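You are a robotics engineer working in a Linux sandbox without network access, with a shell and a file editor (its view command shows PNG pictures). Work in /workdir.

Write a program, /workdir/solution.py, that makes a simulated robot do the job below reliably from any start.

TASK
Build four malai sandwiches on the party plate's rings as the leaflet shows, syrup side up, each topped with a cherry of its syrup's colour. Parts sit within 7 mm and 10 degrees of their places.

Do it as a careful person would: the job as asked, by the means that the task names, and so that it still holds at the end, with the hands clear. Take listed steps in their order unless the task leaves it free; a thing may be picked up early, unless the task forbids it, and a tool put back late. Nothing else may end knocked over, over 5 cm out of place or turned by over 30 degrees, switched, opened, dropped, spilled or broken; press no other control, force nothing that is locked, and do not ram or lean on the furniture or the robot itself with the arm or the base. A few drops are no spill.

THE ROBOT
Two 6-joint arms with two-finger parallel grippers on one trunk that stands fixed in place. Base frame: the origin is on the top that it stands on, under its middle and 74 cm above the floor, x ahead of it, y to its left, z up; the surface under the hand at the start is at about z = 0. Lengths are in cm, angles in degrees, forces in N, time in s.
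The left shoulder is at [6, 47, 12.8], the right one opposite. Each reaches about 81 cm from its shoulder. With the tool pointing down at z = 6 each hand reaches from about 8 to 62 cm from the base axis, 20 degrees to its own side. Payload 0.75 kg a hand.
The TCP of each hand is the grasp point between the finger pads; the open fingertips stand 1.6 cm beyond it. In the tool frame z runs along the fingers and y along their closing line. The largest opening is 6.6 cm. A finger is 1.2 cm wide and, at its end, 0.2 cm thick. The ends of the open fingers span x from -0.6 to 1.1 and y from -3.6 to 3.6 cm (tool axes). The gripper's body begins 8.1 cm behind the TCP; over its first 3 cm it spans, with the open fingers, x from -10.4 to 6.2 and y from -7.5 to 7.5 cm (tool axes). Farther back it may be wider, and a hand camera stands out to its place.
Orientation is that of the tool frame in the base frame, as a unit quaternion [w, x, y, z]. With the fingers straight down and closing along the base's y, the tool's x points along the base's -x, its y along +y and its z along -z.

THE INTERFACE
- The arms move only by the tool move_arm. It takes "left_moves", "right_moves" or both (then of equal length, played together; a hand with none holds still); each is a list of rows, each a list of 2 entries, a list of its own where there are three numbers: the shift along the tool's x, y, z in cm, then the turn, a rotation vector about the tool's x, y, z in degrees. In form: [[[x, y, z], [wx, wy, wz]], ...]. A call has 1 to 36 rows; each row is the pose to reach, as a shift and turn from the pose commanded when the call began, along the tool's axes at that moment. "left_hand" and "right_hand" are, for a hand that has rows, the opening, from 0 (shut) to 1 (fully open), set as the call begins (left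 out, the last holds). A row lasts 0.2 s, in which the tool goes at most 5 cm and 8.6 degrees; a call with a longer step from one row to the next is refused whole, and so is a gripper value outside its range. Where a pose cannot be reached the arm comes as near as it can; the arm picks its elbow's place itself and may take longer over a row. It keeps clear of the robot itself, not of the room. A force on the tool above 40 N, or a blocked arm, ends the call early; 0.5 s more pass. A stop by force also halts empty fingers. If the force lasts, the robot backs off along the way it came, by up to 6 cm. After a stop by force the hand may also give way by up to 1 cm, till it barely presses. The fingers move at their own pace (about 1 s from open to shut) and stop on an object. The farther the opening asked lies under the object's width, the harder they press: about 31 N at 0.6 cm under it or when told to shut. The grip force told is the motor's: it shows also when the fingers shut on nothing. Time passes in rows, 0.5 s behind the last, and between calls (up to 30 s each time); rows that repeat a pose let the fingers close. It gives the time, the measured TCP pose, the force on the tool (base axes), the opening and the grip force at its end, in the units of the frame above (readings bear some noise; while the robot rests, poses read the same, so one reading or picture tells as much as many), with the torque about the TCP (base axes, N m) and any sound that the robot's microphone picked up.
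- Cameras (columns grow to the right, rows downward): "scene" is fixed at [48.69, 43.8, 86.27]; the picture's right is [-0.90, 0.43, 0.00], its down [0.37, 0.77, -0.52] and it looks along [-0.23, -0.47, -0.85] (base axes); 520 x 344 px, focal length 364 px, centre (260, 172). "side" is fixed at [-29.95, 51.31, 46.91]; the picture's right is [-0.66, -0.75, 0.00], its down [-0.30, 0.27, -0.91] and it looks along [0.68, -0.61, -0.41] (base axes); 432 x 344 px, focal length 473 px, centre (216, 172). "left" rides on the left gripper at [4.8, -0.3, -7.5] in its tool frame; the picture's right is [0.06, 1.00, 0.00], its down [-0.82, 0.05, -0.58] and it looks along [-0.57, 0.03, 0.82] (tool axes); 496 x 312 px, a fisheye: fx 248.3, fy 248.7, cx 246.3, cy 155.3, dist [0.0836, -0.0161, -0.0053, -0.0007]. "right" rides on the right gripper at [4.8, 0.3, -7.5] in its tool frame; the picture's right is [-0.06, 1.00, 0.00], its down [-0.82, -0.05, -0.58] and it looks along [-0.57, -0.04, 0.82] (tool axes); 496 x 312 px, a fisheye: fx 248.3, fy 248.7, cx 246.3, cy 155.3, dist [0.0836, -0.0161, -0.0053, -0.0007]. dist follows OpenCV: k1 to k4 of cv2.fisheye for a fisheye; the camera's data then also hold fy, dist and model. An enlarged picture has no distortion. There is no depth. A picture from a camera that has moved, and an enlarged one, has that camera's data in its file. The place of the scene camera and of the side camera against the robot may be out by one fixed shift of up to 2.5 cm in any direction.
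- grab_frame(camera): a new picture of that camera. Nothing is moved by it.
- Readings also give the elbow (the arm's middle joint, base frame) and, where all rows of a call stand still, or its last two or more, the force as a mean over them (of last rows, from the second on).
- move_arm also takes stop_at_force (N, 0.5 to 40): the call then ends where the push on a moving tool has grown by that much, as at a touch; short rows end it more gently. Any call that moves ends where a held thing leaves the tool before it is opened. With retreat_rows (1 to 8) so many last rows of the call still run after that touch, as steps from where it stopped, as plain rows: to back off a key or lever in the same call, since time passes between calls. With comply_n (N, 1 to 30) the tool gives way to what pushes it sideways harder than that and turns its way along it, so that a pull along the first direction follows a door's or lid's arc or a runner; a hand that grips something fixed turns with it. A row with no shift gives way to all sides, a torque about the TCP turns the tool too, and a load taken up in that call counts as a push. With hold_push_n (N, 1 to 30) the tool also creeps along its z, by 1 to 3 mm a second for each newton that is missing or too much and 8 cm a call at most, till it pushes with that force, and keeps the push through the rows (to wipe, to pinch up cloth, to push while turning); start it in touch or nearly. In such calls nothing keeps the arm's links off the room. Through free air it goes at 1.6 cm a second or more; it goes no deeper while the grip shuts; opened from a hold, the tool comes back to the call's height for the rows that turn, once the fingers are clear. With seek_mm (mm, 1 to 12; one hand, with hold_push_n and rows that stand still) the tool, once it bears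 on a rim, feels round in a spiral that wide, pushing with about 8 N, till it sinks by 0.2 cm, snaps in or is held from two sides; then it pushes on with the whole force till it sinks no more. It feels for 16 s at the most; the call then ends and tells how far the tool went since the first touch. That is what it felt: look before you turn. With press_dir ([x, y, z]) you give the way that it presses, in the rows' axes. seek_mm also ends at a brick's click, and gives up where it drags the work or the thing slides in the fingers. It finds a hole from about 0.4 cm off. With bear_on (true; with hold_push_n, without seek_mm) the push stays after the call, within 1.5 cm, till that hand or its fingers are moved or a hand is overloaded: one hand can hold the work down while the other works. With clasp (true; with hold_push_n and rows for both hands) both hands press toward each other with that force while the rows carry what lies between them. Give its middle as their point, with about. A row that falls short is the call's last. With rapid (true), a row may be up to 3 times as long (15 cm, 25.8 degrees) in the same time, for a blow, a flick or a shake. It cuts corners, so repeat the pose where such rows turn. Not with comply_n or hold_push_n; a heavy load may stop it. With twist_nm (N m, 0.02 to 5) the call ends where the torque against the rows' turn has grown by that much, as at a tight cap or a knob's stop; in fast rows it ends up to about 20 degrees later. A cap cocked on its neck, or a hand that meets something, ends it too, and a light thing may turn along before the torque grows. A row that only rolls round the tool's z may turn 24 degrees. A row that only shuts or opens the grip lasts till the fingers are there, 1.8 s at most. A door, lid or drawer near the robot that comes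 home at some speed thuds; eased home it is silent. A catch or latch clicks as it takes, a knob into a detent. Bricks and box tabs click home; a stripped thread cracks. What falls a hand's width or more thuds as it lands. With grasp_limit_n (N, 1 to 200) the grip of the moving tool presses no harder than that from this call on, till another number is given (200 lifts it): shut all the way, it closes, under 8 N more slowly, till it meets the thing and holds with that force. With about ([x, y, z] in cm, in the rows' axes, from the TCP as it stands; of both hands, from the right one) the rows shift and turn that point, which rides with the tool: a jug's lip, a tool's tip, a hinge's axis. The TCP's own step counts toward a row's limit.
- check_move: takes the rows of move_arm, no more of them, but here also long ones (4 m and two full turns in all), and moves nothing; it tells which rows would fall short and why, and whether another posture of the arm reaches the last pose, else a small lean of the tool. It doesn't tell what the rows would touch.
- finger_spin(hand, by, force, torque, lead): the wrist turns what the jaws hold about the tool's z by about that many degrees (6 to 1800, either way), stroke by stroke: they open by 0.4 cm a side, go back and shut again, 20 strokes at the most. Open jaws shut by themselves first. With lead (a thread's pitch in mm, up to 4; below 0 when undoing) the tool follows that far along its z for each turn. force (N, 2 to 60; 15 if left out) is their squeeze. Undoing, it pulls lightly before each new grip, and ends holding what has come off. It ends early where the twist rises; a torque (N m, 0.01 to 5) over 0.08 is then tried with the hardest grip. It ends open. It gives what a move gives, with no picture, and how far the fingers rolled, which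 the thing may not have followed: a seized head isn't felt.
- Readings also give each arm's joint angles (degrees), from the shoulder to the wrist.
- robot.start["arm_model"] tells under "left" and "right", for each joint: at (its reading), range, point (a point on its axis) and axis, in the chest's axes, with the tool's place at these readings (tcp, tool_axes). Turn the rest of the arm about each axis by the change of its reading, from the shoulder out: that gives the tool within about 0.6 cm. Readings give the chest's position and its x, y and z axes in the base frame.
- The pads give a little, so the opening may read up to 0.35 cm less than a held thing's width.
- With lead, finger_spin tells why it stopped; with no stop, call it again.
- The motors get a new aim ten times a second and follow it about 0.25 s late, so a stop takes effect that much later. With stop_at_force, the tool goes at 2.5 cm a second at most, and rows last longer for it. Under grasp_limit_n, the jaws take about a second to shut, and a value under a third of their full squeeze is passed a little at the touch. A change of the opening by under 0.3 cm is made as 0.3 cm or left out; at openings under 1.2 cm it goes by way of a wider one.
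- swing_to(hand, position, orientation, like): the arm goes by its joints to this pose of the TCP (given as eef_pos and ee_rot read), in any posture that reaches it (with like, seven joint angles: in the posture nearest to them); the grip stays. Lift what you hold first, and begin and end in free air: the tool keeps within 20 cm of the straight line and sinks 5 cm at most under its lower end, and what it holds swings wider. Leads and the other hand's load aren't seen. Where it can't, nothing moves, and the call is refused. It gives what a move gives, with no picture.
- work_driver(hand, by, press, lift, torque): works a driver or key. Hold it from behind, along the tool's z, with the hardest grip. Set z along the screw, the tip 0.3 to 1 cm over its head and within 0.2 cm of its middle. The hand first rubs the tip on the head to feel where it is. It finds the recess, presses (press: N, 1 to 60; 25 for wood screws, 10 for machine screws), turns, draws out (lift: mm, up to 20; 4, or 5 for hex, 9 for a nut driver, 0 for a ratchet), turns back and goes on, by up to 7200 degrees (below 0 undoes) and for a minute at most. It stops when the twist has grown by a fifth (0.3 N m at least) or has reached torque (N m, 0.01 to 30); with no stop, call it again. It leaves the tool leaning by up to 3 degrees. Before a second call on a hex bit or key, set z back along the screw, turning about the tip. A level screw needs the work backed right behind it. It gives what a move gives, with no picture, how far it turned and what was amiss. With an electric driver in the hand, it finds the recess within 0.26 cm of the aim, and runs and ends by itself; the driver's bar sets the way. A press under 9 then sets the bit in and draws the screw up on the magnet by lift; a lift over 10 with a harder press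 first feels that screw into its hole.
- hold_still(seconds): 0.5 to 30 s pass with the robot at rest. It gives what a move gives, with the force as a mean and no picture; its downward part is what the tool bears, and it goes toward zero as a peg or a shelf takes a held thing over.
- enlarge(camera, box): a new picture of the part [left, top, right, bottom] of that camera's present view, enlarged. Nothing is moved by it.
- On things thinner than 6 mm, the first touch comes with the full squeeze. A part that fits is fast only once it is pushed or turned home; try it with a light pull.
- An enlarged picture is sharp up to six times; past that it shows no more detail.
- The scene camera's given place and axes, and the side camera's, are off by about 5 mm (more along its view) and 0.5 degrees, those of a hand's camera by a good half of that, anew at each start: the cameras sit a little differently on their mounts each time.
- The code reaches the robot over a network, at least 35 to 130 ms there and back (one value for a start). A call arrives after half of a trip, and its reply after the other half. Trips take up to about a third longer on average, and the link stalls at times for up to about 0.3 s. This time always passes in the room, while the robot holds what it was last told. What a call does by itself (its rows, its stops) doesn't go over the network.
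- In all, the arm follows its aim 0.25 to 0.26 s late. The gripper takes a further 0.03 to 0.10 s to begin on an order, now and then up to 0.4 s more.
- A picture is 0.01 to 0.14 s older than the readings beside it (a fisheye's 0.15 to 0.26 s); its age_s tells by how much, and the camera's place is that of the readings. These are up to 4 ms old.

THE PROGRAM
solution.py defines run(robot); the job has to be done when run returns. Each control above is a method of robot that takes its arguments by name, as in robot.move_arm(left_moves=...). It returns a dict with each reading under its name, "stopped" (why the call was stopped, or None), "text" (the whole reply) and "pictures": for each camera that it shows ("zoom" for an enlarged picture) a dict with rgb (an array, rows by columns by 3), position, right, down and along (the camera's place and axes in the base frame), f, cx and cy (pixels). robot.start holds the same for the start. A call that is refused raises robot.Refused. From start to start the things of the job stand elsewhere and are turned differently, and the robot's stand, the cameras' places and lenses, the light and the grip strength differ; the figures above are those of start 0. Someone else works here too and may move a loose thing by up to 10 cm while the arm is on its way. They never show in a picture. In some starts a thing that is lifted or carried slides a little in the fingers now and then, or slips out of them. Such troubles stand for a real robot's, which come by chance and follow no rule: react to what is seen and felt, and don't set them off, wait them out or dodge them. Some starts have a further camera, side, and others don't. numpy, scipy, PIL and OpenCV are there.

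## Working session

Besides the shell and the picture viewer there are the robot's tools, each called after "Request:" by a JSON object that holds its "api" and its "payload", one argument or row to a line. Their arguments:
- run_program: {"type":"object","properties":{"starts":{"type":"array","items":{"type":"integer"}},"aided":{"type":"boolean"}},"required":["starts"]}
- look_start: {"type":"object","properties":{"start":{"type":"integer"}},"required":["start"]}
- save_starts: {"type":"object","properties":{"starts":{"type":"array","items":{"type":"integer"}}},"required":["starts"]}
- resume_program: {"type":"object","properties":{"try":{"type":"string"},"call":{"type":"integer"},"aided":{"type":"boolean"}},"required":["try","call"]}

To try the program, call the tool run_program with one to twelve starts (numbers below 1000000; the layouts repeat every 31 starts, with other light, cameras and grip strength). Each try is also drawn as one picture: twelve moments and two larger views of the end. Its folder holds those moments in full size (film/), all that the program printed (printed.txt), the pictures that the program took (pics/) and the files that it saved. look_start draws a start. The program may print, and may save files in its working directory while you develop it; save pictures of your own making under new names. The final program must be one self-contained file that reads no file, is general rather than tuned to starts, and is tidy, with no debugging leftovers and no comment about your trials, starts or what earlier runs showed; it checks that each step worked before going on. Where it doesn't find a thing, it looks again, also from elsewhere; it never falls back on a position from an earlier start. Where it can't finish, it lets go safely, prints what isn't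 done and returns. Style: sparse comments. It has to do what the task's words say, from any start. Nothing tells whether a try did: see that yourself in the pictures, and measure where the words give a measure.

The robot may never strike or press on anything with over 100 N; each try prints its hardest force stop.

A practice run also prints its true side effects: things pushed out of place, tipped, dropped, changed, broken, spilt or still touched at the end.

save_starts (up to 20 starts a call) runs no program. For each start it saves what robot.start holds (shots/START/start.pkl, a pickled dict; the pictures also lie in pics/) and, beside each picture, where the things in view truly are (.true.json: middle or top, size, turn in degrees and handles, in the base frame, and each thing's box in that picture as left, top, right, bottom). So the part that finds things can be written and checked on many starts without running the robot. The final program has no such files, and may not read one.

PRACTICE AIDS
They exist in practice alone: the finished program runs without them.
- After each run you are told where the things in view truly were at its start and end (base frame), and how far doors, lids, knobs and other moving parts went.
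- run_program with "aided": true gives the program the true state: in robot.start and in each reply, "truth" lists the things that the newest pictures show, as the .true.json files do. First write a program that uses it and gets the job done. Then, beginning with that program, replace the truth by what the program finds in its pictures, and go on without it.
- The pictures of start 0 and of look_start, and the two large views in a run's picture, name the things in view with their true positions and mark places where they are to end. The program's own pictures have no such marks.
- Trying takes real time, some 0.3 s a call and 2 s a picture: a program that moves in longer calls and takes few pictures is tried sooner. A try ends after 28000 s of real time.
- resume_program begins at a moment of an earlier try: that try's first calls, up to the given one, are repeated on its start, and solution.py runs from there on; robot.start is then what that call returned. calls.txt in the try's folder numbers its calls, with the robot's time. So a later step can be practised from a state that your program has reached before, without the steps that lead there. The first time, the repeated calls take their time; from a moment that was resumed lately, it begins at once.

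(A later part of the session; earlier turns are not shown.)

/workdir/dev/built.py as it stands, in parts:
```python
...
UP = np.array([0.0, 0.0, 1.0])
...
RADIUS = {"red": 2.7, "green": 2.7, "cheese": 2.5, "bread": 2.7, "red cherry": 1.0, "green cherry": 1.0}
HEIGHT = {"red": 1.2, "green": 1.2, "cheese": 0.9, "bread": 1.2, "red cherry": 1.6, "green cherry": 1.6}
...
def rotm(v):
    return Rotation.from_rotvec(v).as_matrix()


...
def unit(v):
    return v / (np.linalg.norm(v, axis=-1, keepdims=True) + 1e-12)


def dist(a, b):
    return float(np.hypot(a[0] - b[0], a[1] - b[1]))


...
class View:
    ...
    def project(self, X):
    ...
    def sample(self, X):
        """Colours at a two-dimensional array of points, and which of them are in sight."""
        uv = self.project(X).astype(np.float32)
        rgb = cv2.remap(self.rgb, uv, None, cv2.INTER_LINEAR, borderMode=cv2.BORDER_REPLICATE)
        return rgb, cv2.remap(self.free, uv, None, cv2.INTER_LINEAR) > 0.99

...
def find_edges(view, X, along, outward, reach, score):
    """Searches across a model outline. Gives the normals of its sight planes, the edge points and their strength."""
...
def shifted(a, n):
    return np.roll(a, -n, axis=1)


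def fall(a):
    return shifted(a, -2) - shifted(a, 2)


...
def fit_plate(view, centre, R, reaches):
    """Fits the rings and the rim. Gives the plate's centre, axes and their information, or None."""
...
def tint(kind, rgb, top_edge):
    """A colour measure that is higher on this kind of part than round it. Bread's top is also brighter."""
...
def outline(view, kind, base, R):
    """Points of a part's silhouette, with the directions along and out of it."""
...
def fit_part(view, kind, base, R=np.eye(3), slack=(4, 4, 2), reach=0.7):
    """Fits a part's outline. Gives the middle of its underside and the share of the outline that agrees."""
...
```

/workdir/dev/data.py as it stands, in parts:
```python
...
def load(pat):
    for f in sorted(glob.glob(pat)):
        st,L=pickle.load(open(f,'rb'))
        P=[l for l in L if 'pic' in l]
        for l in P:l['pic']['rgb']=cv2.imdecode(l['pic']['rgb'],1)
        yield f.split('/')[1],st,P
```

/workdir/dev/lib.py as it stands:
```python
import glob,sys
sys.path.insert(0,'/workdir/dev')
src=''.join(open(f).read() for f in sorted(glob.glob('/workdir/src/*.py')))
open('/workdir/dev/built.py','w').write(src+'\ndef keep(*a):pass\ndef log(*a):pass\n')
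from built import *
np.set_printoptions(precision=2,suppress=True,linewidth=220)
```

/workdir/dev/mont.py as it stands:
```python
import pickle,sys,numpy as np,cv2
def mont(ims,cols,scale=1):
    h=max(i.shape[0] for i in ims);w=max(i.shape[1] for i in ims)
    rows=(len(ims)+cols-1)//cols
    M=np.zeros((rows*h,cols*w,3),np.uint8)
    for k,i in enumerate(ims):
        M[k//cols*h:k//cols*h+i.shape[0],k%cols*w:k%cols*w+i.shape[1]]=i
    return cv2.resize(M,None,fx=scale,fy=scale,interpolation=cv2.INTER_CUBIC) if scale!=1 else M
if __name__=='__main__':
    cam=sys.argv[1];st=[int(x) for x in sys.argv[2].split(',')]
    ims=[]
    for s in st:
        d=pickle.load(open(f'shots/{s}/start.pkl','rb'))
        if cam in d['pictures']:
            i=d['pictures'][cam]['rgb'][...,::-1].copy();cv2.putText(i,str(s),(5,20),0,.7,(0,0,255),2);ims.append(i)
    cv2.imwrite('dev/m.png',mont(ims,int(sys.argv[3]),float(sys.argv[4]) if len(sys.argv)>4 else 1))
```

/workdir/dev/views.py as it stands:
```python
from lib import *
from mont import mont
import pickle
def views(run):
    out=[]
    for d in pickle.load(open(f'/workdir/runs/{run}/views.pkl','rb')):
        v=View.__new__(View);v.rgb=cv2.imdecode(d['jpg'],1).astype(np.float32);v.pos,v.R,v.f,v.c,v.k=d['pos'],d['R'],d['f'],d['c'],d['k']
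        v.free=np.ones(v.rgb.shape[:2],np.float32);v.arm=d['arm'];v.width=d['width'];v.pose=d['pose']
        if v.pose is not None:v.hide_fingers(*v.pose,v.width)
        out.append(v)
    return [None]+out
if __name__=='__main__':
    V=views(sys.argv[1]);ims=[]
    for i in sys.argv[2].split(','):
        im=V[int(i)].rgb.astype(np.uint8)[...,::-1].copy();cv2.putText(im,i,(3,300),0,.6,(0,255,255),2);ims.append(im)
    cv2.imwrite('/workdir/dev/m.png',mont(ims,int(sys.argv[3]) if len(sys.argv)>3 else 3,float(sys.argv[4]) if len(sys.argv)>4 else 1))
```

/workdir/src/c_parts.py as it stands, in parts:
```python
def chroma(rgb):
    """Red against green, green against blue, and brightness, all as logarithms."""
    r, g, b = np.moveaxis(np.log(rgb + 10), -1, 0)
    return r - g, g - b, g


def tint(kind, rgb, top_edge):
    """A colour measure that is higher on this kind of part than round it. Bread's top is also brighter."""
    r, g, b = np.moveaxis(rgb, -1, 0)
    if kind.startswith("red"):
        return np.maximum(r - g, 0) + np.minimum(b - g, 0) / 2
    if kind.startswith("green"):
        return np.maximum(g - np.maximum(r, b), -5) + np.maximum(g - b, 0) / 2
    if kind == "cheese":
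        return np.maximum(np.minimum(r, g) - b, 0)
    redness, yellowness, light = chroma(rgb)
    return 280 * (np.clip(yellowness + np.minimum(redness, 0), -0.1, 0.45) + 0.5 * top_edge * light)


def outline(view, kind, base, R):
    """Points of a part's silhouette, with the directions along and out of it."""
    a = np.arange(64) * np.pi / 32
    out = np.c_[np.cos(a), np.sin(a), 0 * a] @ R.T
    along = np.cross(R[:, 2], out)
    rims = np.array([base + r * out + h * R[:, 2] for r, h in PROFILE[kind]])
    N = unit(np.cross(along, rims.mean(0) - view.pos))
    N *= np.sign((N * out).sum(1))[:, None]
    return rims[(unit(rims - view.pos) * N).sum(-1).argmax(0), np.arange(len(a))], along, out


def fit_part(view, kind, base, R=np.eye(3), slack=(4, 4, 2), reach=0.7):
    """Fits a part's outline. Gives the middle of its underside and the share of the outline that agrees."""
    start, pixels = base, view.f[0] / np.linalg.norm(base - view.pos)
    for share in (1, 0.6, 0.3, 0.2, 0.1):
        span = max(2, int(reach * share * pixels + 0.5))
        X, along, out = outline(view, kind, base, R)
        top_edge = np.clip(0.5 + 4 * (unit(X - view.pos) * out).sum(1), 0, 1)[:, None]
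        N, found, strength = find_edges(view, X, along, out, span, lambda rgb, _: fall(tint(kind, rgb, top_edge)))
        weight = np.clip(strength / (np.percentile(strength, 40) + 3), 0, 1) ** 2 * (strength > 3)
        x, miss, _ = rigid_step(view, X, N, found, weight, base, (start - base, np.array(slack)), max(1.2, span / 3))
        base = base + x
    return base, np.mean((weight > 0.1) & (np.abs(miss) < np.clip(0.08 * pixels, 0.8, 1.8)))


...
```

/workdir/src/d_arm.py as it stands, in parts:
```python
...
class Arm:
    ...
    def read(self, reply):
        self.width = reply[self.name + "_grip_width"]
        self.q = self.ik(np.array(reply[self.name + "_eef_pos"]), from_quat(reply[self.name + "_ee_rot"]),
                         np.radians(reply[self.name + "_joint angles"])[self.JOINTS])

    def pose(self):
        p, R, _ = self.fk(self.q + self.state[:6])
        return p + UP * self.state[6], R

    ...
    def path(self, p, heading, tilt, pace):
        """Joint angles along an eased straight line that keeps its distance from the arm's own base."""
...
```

```bash
cd /workdir && awk -F'[][]' '$2>=60' runs/009_start31/log.txt | grep -v -E " go |hover" | cut -c1-170; python dev/views.py 009_start31 64,68,81,83,84,85,86,94,129,130,131,147 4 0.8
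```

```text
[60]   check cheese 3 [ 0.01 -0.08 -0.02] 0.98 True Trel [ 0.02 -0.09  0.04] TRUE off [ 0.04 -0.05  1.65] plate [31.4 -8.2] -3.0
[60] MOVE right bread [ 42.18 -34.23   0.4 ] to 3 True
[62]   low [54.48 15.  ] crowd 0.00 [ 42.18 -34.36   0.45] [-0.12 -0.19  0.28] 0.83 Tabs [-0.52 -0.16  0.05]
[62]   grip [-0.05 -0.11  0.03] 4.9 3.2
[63]   carry [59.94] slid [-0.22 -0.07  0.46] 0.52 plate True [ 0.02 -0.04 -0.07] Trel [ 0.25  0.26 -0.42]
[63]   down [-0.16 -0.03 -0.22] 4.9
[64]   check bread 3 [-0.16 -0.24 -0.02] 0.58 True Trel [-0.04 -0.04  0.11] TRUE off [-0.06 -0.25  2.5 ] plate [31.4 -8.2] -3.0
[64] MOVE right bread [ 42.24 -42.8    0.4 ] to 1 True
[66]   low [ 1.66 15.  ] crowd 0.00 [ 42.2  -42.82   0.41] [-0.01 -0.04 -0.  ] 1.00 Tabs [-0.5  -0.02  0.01]
[66]   grip [ 0.05 -0.21 -0.02] 4.86 3.2
[67]   carry [49.18] slid [-0.17 -0.    0.28] 0.55 plate True [0.06 0.04 0.02] Trel [ 0.2   0.24 -0.22]
[67]   down [-0.16 -0.05 -0.26] 4.86
[68]   check bread 1 [-0.22 -0.2   0.01] 0.42 True Trel [-0.19  0.03  0.1 ] TRUE off [ 0.05 -0.16  2.5 ] plate [31.4 -8.2] -3.0
[69]   around [ 35.15 -13.22   2.63] [('bread', array([ 34.93, -13.55,   2.89])), ('red cherry', array([ 37.64, -27.31,   0.4 ])), ('bread', array([ 34.93, -13.55,   2.89
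[69] MOVE right bread [ 34.93 -13.55   2.89] to 1 True
[71]   low [34. 10.] crowd 12.51 [ 35.26 -13.36   2.33] [-0.06 -0.06  0.11] 0.75 Tabs [-0.64 -0.06 -0.17]
[71]   grip [-0.05 -0.11 -0.08] 4.86 2.9
[72]   carry [49.19] slid [-0.03 -0.03  0.12] 0.53 plate True [ 0.02 -0.05  0.01] Trel [ 0.19  0.19 -0.21]
[72]   down [ 0.04 -0.15 -0.11] 4.86
[73]   check bread 1 [-0.34 -0.07 -0.01] 0.58 True Trel [-0.04 -0.04  0.11] TRUE off [-0.25  0.04  2.5 ] plate [31.4 -8.2] -3.0
[73] MOVE left bread [42.02 20.55  0.4 ] to 2 True
[75]   low [-56.3  15. ] crowd 0.00 [42.22 20.46  0.2 ] [0.01 0.06 0.01] 0.86 Tabs [-0.48  0.26 -0.2 ]
[75]   grip [ 0.11  0.1  -0.11] 4.98 1.8
[76]   carry [-68.24] slid [-0.03  0.01  0.15] 0.42 plate True [0.32 0.33 0.06] Trel [ 0.1  -0.02 -0.1 ]
[76]   down [ 0.07 -0.   -0.18] 4.98
[77]   check bread 2 [-0.1   0.18 -0.01] 0.72 True Trel [-0.04  0.13  0.1 ] TRUE off [-0.05  0.06  2.5 ] plate [31.4 -8.2] -3.0
[77] MOVE left bread [42.24 29.02  0.2 ] to 0 True
[79]   low [-56.17  15.  ] crowd 0.00 [42.22 29.12  0.17] [ 0.   -0.08  0.06] 0.89 Tabs [-0.48  0.32 -0.23]
[79]   grip [ 0.2   0.24 -0.03] 4.98 2.2
[80]   carry [-59.4] slid [-0.05 -0.    0.21] 0.52 plate True [-0.09  0.03  0.02] Trel [ 0.05 -0.08 -0.18]
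[80]   down [-0.07  0.05 -0.42] 4.98
[81]   check bread 0 [-0.01  0.05 -0.  ] 0.64 True Trel [0.02 0.01 0.08] TRUE off [-0.04  0.05  2.5 ] plate [31.4 -8.2] -3.0
[82]   check bread 0 [-0.01  0.04 -0.  ] 0.62 True Trel [0.02 0.01 0.07] TRUE off [-0.04  0.05  2.5 ] plate [31.4 -8.2] -3.0
[83]   check bread 1 [-0.29  0.1  -0.01] 0.59 True Trel [-0.04  0.07  0.09] TRUE off [-0.25  0.04  2.5 ] plate [31.4 -8.2] -3.0
[84]   check bread 2 [-0.09  0.19 -0.01] 0.72 True Trel [-0.03  0.13  0.1 ] TRUE off [-0.05  0.06  2.5 ] plate [31.4 -8.2] -3.0
[85]   check bread 3 [-0.09 -0.12 -0.01] 0.50 True Trel [-0.02  0.12  0.11] TRUE off [-0.06 -0.25  2.5 ] plate [31.4 -8.2] -3.0
[86]   around [ 26.06 -12.52   2.64] [('bread', array([ 26.07, -13.05,   2.29])), ('red cherry', array([ 37.64, -27.31,   0.4 ])), ('green cherry', array([ 28.52, -27.23,
[86] MOVE right bread [ 26.07 -13.05   2.29] to 3 True
[88]   low [59.86 10.  ] crowd 0.18 [ 25.78 -13.04   2.34] [ 0.05 -0.01 -0.02] 0.84 Tabs [-0.62 -0.14 -0.16]
[88]   grip [-0.07 -0.04 -0.08] 4.9 2.6
[89]   carry [59.81] slid [-0.12  0.04  0.15] 0.59 plate True [ 0.02 -0.03  0.01] Trel [ 0.12  0.28 -0.26]
[89]   down [-0.13 -0.07 -0.06] 4.9
[90]   check bread 3 [-0.03 -0.21 -0.02] 0.69 True Trel [-0.02 -0.01  0.09] TRUE off [ 0.04 -0.25  2.5 ] plate [31.4 -8.2] -3.0
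[91]   check bread 0 [-0.15 -0.04  0.  ] 0.53 True Trel [-0.16 -0.03  0.1 ] TRUE off [-0.04  0.05  2.5 ] plate [31.4 -8.2] -3.0
[92]   check bread 1 [-0.31 -0.08 -0.01] 0.52 True Trel [-0.   -0.06  0.1 ] TRUE off [-0.25  0.04  2.5 ] plate [31.4 -8.2] -3.0
[93]   check bread 2 [-0.21  0.12  0.  ] 0.45 True Trel [-0.22  0.02  0.07] TRUE off [-0.05  0.06  2.5 ] plate [31.4 -8.2] -3.0
[94]   around [26.17 -3.49  2.54] [('red cherry', array([28.69, 13.21,  0.4 ])), ('green cherry', array([37.81, 13.11,  0.4 ])), ('red cherry', array([28.69, 13.21,  0.4 
[95]   check bread 3 [-0.02 -0.2  -0.02] 0.69 True Trel [-0.01 -0.    0.08] TRUE off [ 0.04 -0.25  2.5 ] plate [31.4 -8.2] -3.0
[95] MOVE right bread [34.73 -3.46  3.6 ] to 2 True
[97]   around [34.73 -3.46  3.6 ] [('green cherry', array([37.81, 13.11,  0.4 ])), ('green cherry', array([37.81, 13.11,  0.4 ]))]
[120] MOVE left bread [26.51 -2.96  2.48] to 2 True
[122]   low [-67.76  10.  ] crowd 0.17 [26.35 -2.9   2.62] [-0.01 -0.12 -0.04] 0.66 Tabs [-0.55  0.3   0.12]
[122]   grip [-0.11  0.04 -0.28] 4.94 2.2
[123]   carry [-67.66] slid [ 0.1  -0.06 -0.05] 0.42 plate True [-0.02  0.03  0.01] Trel [-0.05  0.17  0.09]
[123]   down [-0.01 -0.03 -0.37] 4.94
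[124]   check bread 2 [ 0.11  0.04 -0.01] 0.70 True Trel [-0.04  0.07  0.1 ] TRUE off [ 0.15 -0.04  2.5 ] plate [31.4 -8.2] -3.0
[125]   check bread 0 [-0.01  0.05 -0.  ] 0.64 True Trel [0.02 0.02 0.08] TRUE off [-0.04  0.05  2.5 ] plate [31.4 -8.2] -3.0
[126]   check bread 1 [-0.3   0.11 -0.01] 0.58 True Trel [-0.05  0.08  0.1 ] TRUE off [-0.25  0.04  2.5 ] plate [31.4 -8.2] -3.0
[127]   check bread 2 [ 0.12  0.04 -0.  ] 0.67 True Trel [-0.03  0.08  0.1 ] TRUE off [ 0.15 -0.04  2.5 ] plate [31.4 -8.2] -3.0
[128]   check bread 3 [-0.   -0.08 -0.01] 0.55 True Trel [-0.02  0.15  0.11] TRUE off [ 0.04 -0.25  2.5 ] plate [31.4 -8.2] -3.0
[128] MOVE left green cherry [37.81 13.11  0.4 ] to 2 True
[130]   low [-41.55  10.  ] crowd 0.00 [37.76 13.41  0.05] [-0.   -0.06 -0.35] 1.00 Tabs [-0.44  0.21 -0.35]
[130]   grip [ 0.02  0.06 -0.31] 1.86 3.3
[131]   carry [-67.74] slid [-0.09  0.01 -0.14] 0.59 plate True [-0.07 -0.02  0.03] Trel [ 0.14  0.05 -0.12]
[131]   down [-0.07 -0.07 -0.38] 1.86
[132]   check green cherry 2 [ 0.05  0.16 -0.01] 1.00 True Trel [0.   0.   0.09] TRUE off [0.05 0.16 3.7 ] plate [31.4 -8.2] -3.0
[132] MOVE left red cherry [28.69 13.21  0.4 ] to 0 True
[134]   low [-45.88  10.  ] crowd 0.01 [28.75 13.27  0.18] [ 0.   -0.17 -0.22] 1.00 Tabs [-0.45  0.07 -0.22]
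[134]   grip [ 0.   -0.05 -0.11] 1.9 3.6
[135]   carry [-59.37] slid [ 0.05 -0.   -0.18] 0.58 plate True [-0.06 -0.01 -0.  ] Trel [-0.01  0.01 -0.01]
[135]   down [-0.02 -0.04 -0.35] 1.9
[136]   check red cherry 0 [ 0.05  0.08 -0.01] 0.94 True Trel [-0.01  0.05  0.06] TRUE off [0.06 0.05 3.7 ] plate [31.4 -8.2] -3.0
[136] MOVE right red cherry [ 37.64 -27.31   0.4 ] to 3 True
[138]   low [31.99 10.  ] crowd 0.00 [ 37.63 -27.26   0.42] [-0.03 -0.02  0.02] 1.00 Tabs [-0.57 -0.06  0.02]
[138]   grip [-0.01 -0.25 -0.19] 1.9 3.3
[139]   carry [59.84] slid [-0.04 -0.01  0.01] 0.59 plate True [-0.26 -0.42  0.  ] Trel [ 0.04  0.08 -0.03]
[140]   carry [59.84] slid [ 0.03  0.01 -0.04] 0.59 plate True [-0.01  0.02  0.  ] Trel [-0.01  0.02  0.02]
[140]   down [-0.05 -0.01 -0.03] 1.9
[141]   check red cherry 3 [ 0.07  0.01 -0.01] 1.00 True Trel [-0.02  0.01  0.1 ] TRUE off [ 0.14 -0.05  3.7 ] plate [31.4 -8.2] -3.0
[141] MOVE right green cherry [ 28.52 -27.23   0.4 ] to 1 True
[143]   low [46.01 10.  ] crowd 0.00 [ 28.65 -27.33   0.38] [-0.04 -0.04 -0.02] 1.00 T?
[143]   grip [-0.01 -0.05  0.02] 1.86 4.7
[144]   carry [49.17] slid [ 0.   -0.   -0.02] 0.53 plate True [0.04 0.05 0.03] T?
[144]   down [-0.12  0.03 -0.13] 1.86
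[145]   check green cherry 1 [ 0.07 -0.02 -0.01] 0.98 True T?
[146]   check red cherry 0 [ 0.05  0.1  -0.01] 1.00 True Trel [-0.07  0.11  0.09] TRUE off [0.06 0.05 3.7 ] plate [31.4 -8.2] -3.0
[147]   check green cherry 1 [ 0.08 -0.01 -0.01] 0.98 True T?
[148]   check green cherry 2 [ 0.02  0.19 -0.01] 0.80 True Trel [-0.09 -0.02  0.08] TRUE off [0.05 0.16 3.7 ] plate [31.4 -8.2] -3.0
[149]   check red cherry 3 [ 0.07  0.01 -0.01] 1.00 True Trel [-0.03  0.01  0.09] TRUE off [ 0.14 -0.05  3.7 ] plate [31.4 -8.2] -3.0
[149] END [4, 4, 4, 4]
```

View /workdir/dev/m.png

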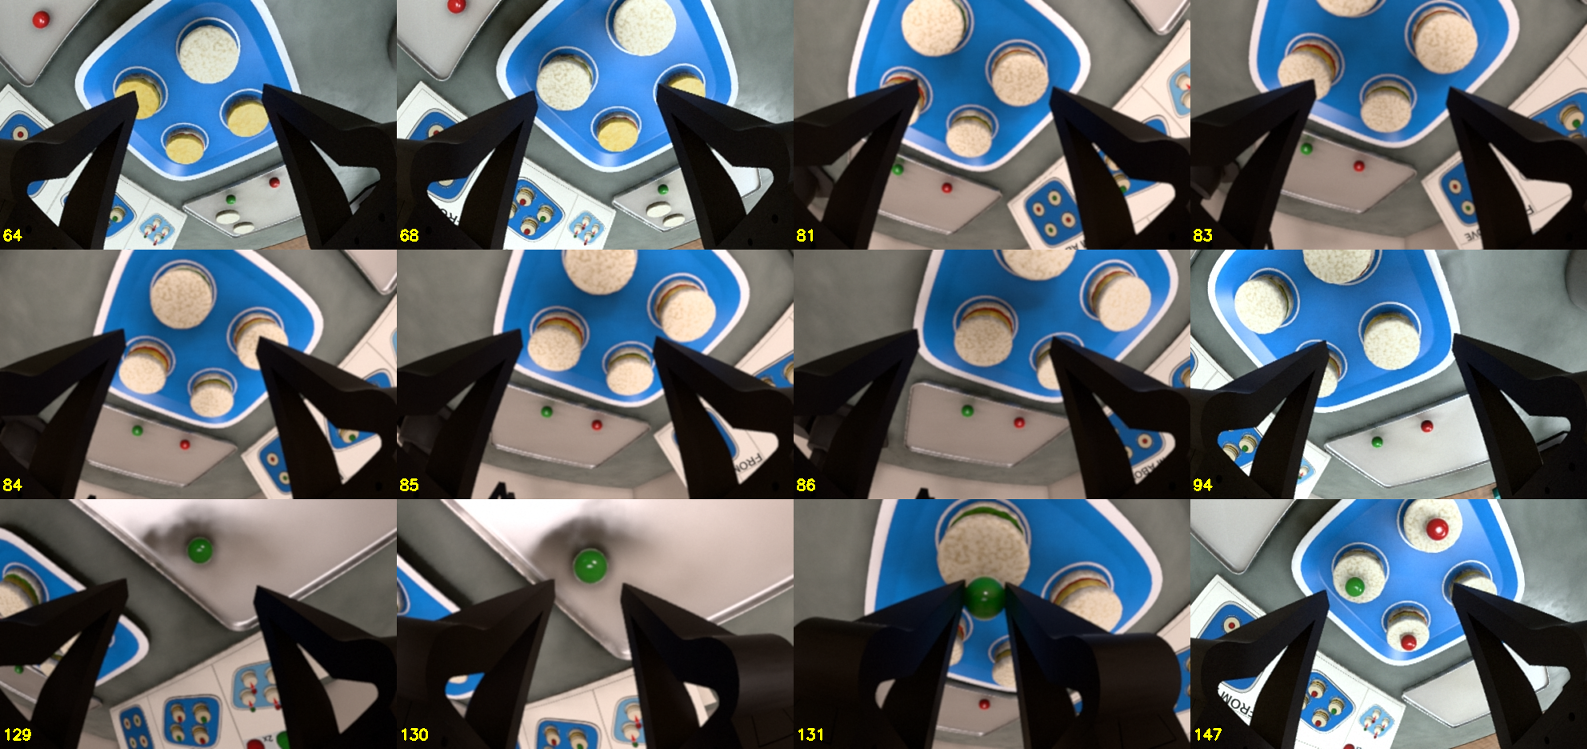

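```bash
cd /workdir && sed -i 's/v.pose=d\[.pose.\]/v.pose=d["pose"];v.truth=d.get("truth")/' dev/views.py && cat > dev/g5.py <<'EOF'
from views import *
import built
V=views('009_start31');ims=[]
def draw(v,k,b,M=np.eye(3),t=''):
    u0=v.project(b+UP*.6);h=max(50,int(1.35*v.f[0]*RADIUS[k]/np.linalg.norm(b-v.pos)));s=390/(2*h)
    A=np.array([[s,0,195-s*u0[0]],[0,s,195-s*u0[1]]])
    im=cv2.warpAffine(v.rgb,A,(390,390),flags=cv2.INTER_CUBIC).clip(0,255).astype(np.uint8)[...,::-1].copy()
    X,along,out=outline(v,k,b,M);te=np.clip(0.5+4*(unit(X-v.pos)*out).sum(1),0,1)[:,None]
    N,f,st=find_edges(v,X,along,out,6,lambda rgb,_:fall(tint(k,rgb,te)))
    for u,w,q in zip(v.project(X),v.project(f),st):
        cv2.circle(im,tuple((A@[*u,1]).round().astype(int).tolist()),1,(255,0,255),-1)
        if q>3:cv2.circle(im,tuple((A@[*w,1]).round().astype(int).tolist()),2,(0,255,0),-1)
    cv2.putText(im,t,(3,15),0,.5,(0,255,255),1);return im
if __name__=='__main__':
  for i,b in ((64,[25.9,-12.8,2.52]),(68,[34.95,-13.4,2.52]),(85,[26,-12.7,2.52]),(93,[25.96,-3.4,2.52])):
    v=V[i];b,ag=fit_part(v,'bread',np.array(b),slack=(2,2,.03));ims.append(draw(v,'bread',b,t='%d %.2f'%(i,ag)))
  for i in (63,67,76,80):
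    v=V[i];p,R=v.pose;s=1-(v.width+.1)/5.4;M=np.eye(3)-s*np.outer(R[:,1],R[:,1])
    b,ag=fit_part(v,'bread',p+R@[.35,0,1.85],M,slack=(.5,.5,.2));ims.append(draw(v,'bread',b,M,t='%d %.2f %s'%(i,ag,(b-p)@R)))
  cv2.imwrite('dev/m.png',mont(ims,4))
EOF
python dev/g5.py
```

```text
(no output)
```

View /workdir/dev/m.png

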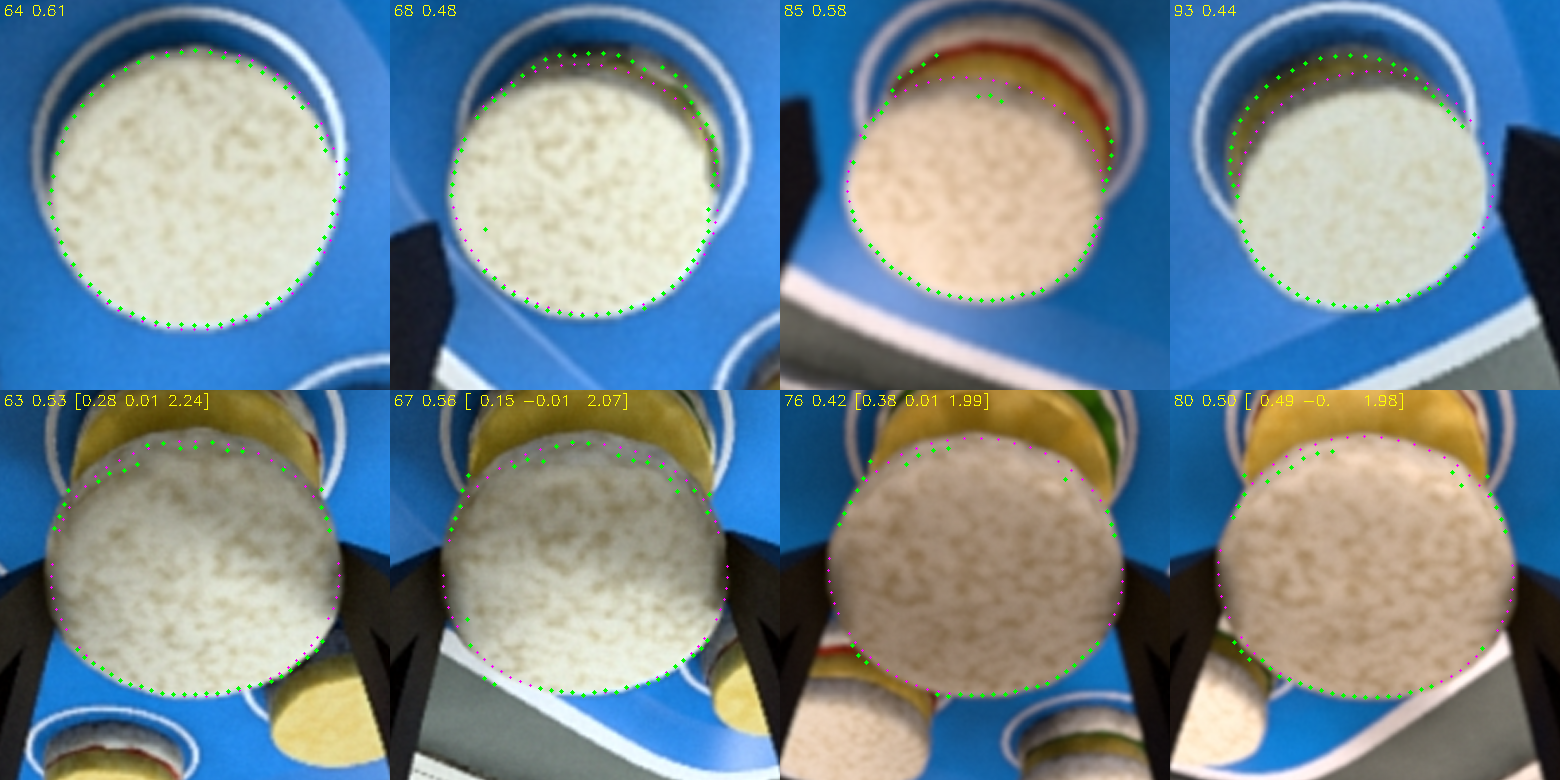

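```bash
cd /workdir && cat > dev/e1.py <<'EOF'
# gather truth-referenced samples near the plate
from views import *
import glob,os,pickle
AB={'red syrup round':'red','green syrup round':'green','malai cheese disc':'cheese','small white bread round':'bread','red candied cherry':'red cherry','green candied cherry':'green cherry'}
def samples(run):
    f=f'runs/{run}/samples.pkl';V=views(run)
    if not os.path.exists(f):
        S=[]
        for i,v in enumerate(V):
            if not v or not v.truth:continue
            P=[t for t in v.truth if t['name']=='party plate']
            if not P or dist(v.pose[0],P[0]['centre'])>16:continue
            c0=np.r_[P[0]['centre'][:2],0];R0=rotm(UP*np.radians(P[0]['yaw']))
            fit=fit_plate(v,c0,R0,(24,12,6,3,2))
            if not fit:continue
            c,R,_=fit;T=[(AB[t['name']],np.array(t['centre'])) for t in v.truth if t['name'] in AB]
            for k,x in T:
                if dist(x,c0)>11:continue
                b=c+R@R0.T@(x-UP*HEIGHT[k]/2-c0)
                held=v.width<2*RADIUS[k]+.2 and np.linalg.norm(b-v.pose[0])<3
                if not held and (any(dist(x,y)<2 and 0<y[2]-x[2]<2 for _,y in T) or v.width<6.2 and dist(b,v.pose[0])>1.5):continue
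                S.append((i,k,b,R,held))
        pickle.dump(S,open(f,'wb'))
    return [(V[i],i,*r) for i,*r in pickle.load(open(f,'rb'))]
def shape(v,k):
    s=max(0,1-(v.width+.1)/2/RADIUS[k])*('cherry' not in k);y=v.pose[1][:,1];return np.eye(3)-s*np.outer(y,y)
if __name__=='__main__':
    rng=np.random.default_rng(0);st={}
    for run in sys.argv[1:]:
        for v,i,k,b,R,held in samples(run):
            X,al,o=outline(v,k,b,np.eye(3));vis=v.sample((X+.2*o)[None])[1].mean()
            if not held and(vis<.9 or np.linalg.norm(b-v.pos)>24):continue
            d=np.r_[rng.uniform(-.3,.3,2),0]
            if held:
                e,ag=fit_part(v,k,b+d,shape(v,k),slack=(.5,.5,.2),reach=.6);err=(e-b)@v.pose[1]
            else:
                e,ag=fit_part(v,k,b+d,R,slack=(2,2,.03));u=unit((b-v.pos)*[1,1,0]);err=np.array([u,np.cross(UP,u),UP])@(e-b)
            st.setdefault(('cherry' if 'cherry' in k else 'syrup' if k in('red','green') else k,held),[]).append([*err,ag,i])
    for k,s in sorted(st.items()):
        s=np.array(s);print(k,len(s),'mean',s[:,:3].mean(0),'sd',s[:,:3].std(0),'max',np.abs(s[:,:3]).max(0),'ag',np.percentile(s[:,3],[0,10,50]),'worst',s[s[:,3].argmin(),4],s[np.abs(s[:,:2]).max(1).argmax(),4])
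EOF
python dev/e1.py 009_start31 009_start0
python - <<'EOF'
s=open('/workdir/src/c_parts.py').read()
a=s.index("def tint(");b=s.index("def outline(")
s=s[:a]+'''def edge_score(kind, rgb, top_edge):
    """How sharply, along rows that lead out of a part, its own colour gives way to another."""
    r, g, b = np.moveaxis(rgb, -1, 0)
    if kind.startswith("red"):
        return fall(np.maximum(r - g, 0) + np.minimum(b - g, 0) / 2)
    if kind.startswith("green"):
        return fall(np.maximum(g - np.maximum(r, b), -5) + np.maximum(g - b, 0) / 2)
    if kind == "cheese":
        return fall(np.maximum(np.minimum(r, g) - b, 0))
    # Bread is a little warmer than the trays and brighter on top, but paler than cheese and syrup.
    redness, yellowness, light = chroma(rgb)
    vivid = np.clip(np.maximum(yellowness - 0.5, np.abs(redness) - 0.4) * (r > b), 0, 0.5)
    warm = np.clip(yellowness + np.minimum(redness, 0), -0.1, 0.45) - 2.5 * vivid
    score = fall(280 * warm + 140 * top_edge * light - 2 * np.maximum(b - r, 0))
    return score * np.where(np.maximum.accumulate(shifted(vivid, -5) * (np.arange(r.shape[1]) > 12), axis=1) > 0.15, 0.1, 1)


'''+s[b:]
s=s.replace("lambda rgb, _: fall(tint(kind, rgb, top_edge))","lambda rgb, _: edge_score(kind, rgb, top_edge)")
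open('/workdir/src/c_parts.py','w').write(s)
EOF
sed -i 's/fall(tint(k,rgb,te))/edge_score(k,rgb,te)/' dev/g5.py; python dev/e1.py 009_start31 | grep bread; python dev/g5.py
```

```text
('bread', False) 44 mean [-0.01 -0.   -0.01] sd [0.16 0.04 0.01] max [0.91 0.1  0.03] ag [0.36 0.55 0.64] worst 68.0 88.0
('bread', np.True_) 7 mean [-0.14  0.04  0.25] sd [0.14 0.05 0.19] max [0.29 0.12 0.5 ] ag [0.42 0.42 0.53] worst 76.0 63.0
('cheese', False) 53 mean [-0.06  0.02  0.  ] sd [0.09 0.03 0.01] max [0.56 0.17 0.02] ag [0.44 0.55 0.83] worst 123.0 123.0
('cheese', np.True_) 10 mean [-0.05  0.01  0.07] sd [0.08 0.04 0.07] max [0.19 0.09 0.18] ag [0.64 0.64 0.73] worst 41.0 41.0
('cherry', False) 11 mean [ 0.08  0.05 -0.01] sd [0.05 0.03 0.  ] max [0.17 0.1  0.02] ag [0.88 0.89 1.  ] worst 148.0 141.0
('cherry', np.True_) 4 mean [-0.02  0.07  0.02] sd [0.04 0.06 0.05] max [0.08 0.13 0.08] ag [0.58 0.58 0.59] worst 131.0 131.0
('syrup', False) 37 mean [ 0.04 -0.01 -0.  ] sd [0.07 0.05 0.01] max [0.18 0.12 0.02] ag [0.28 0.38 0.84] worst 83.0 43.0
('syrup', np.True_) 9 mean [-0.09 -0.01  0.13] sd [0.05 0.05 0.06] max [0.17 0.1  0.24] ag [0.73 0.73 0.75] worst 33.0 21.0
('bread', False) 44 mean [ 0.05 -0.01  0.01] sd [0.11 0.03 0.01] max [0.4  0.08 0.04] ag [0.38 0.49 0.6 ] worst 147.0 147.0
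('bread', np.True_) 7 mean [ 0.12  0.04 -0.13] sd [0.04 0.04 0.07] max [0.17 0.11 0.22] ag [0.53 0.59 0.69] worst 80.0 123.0
```

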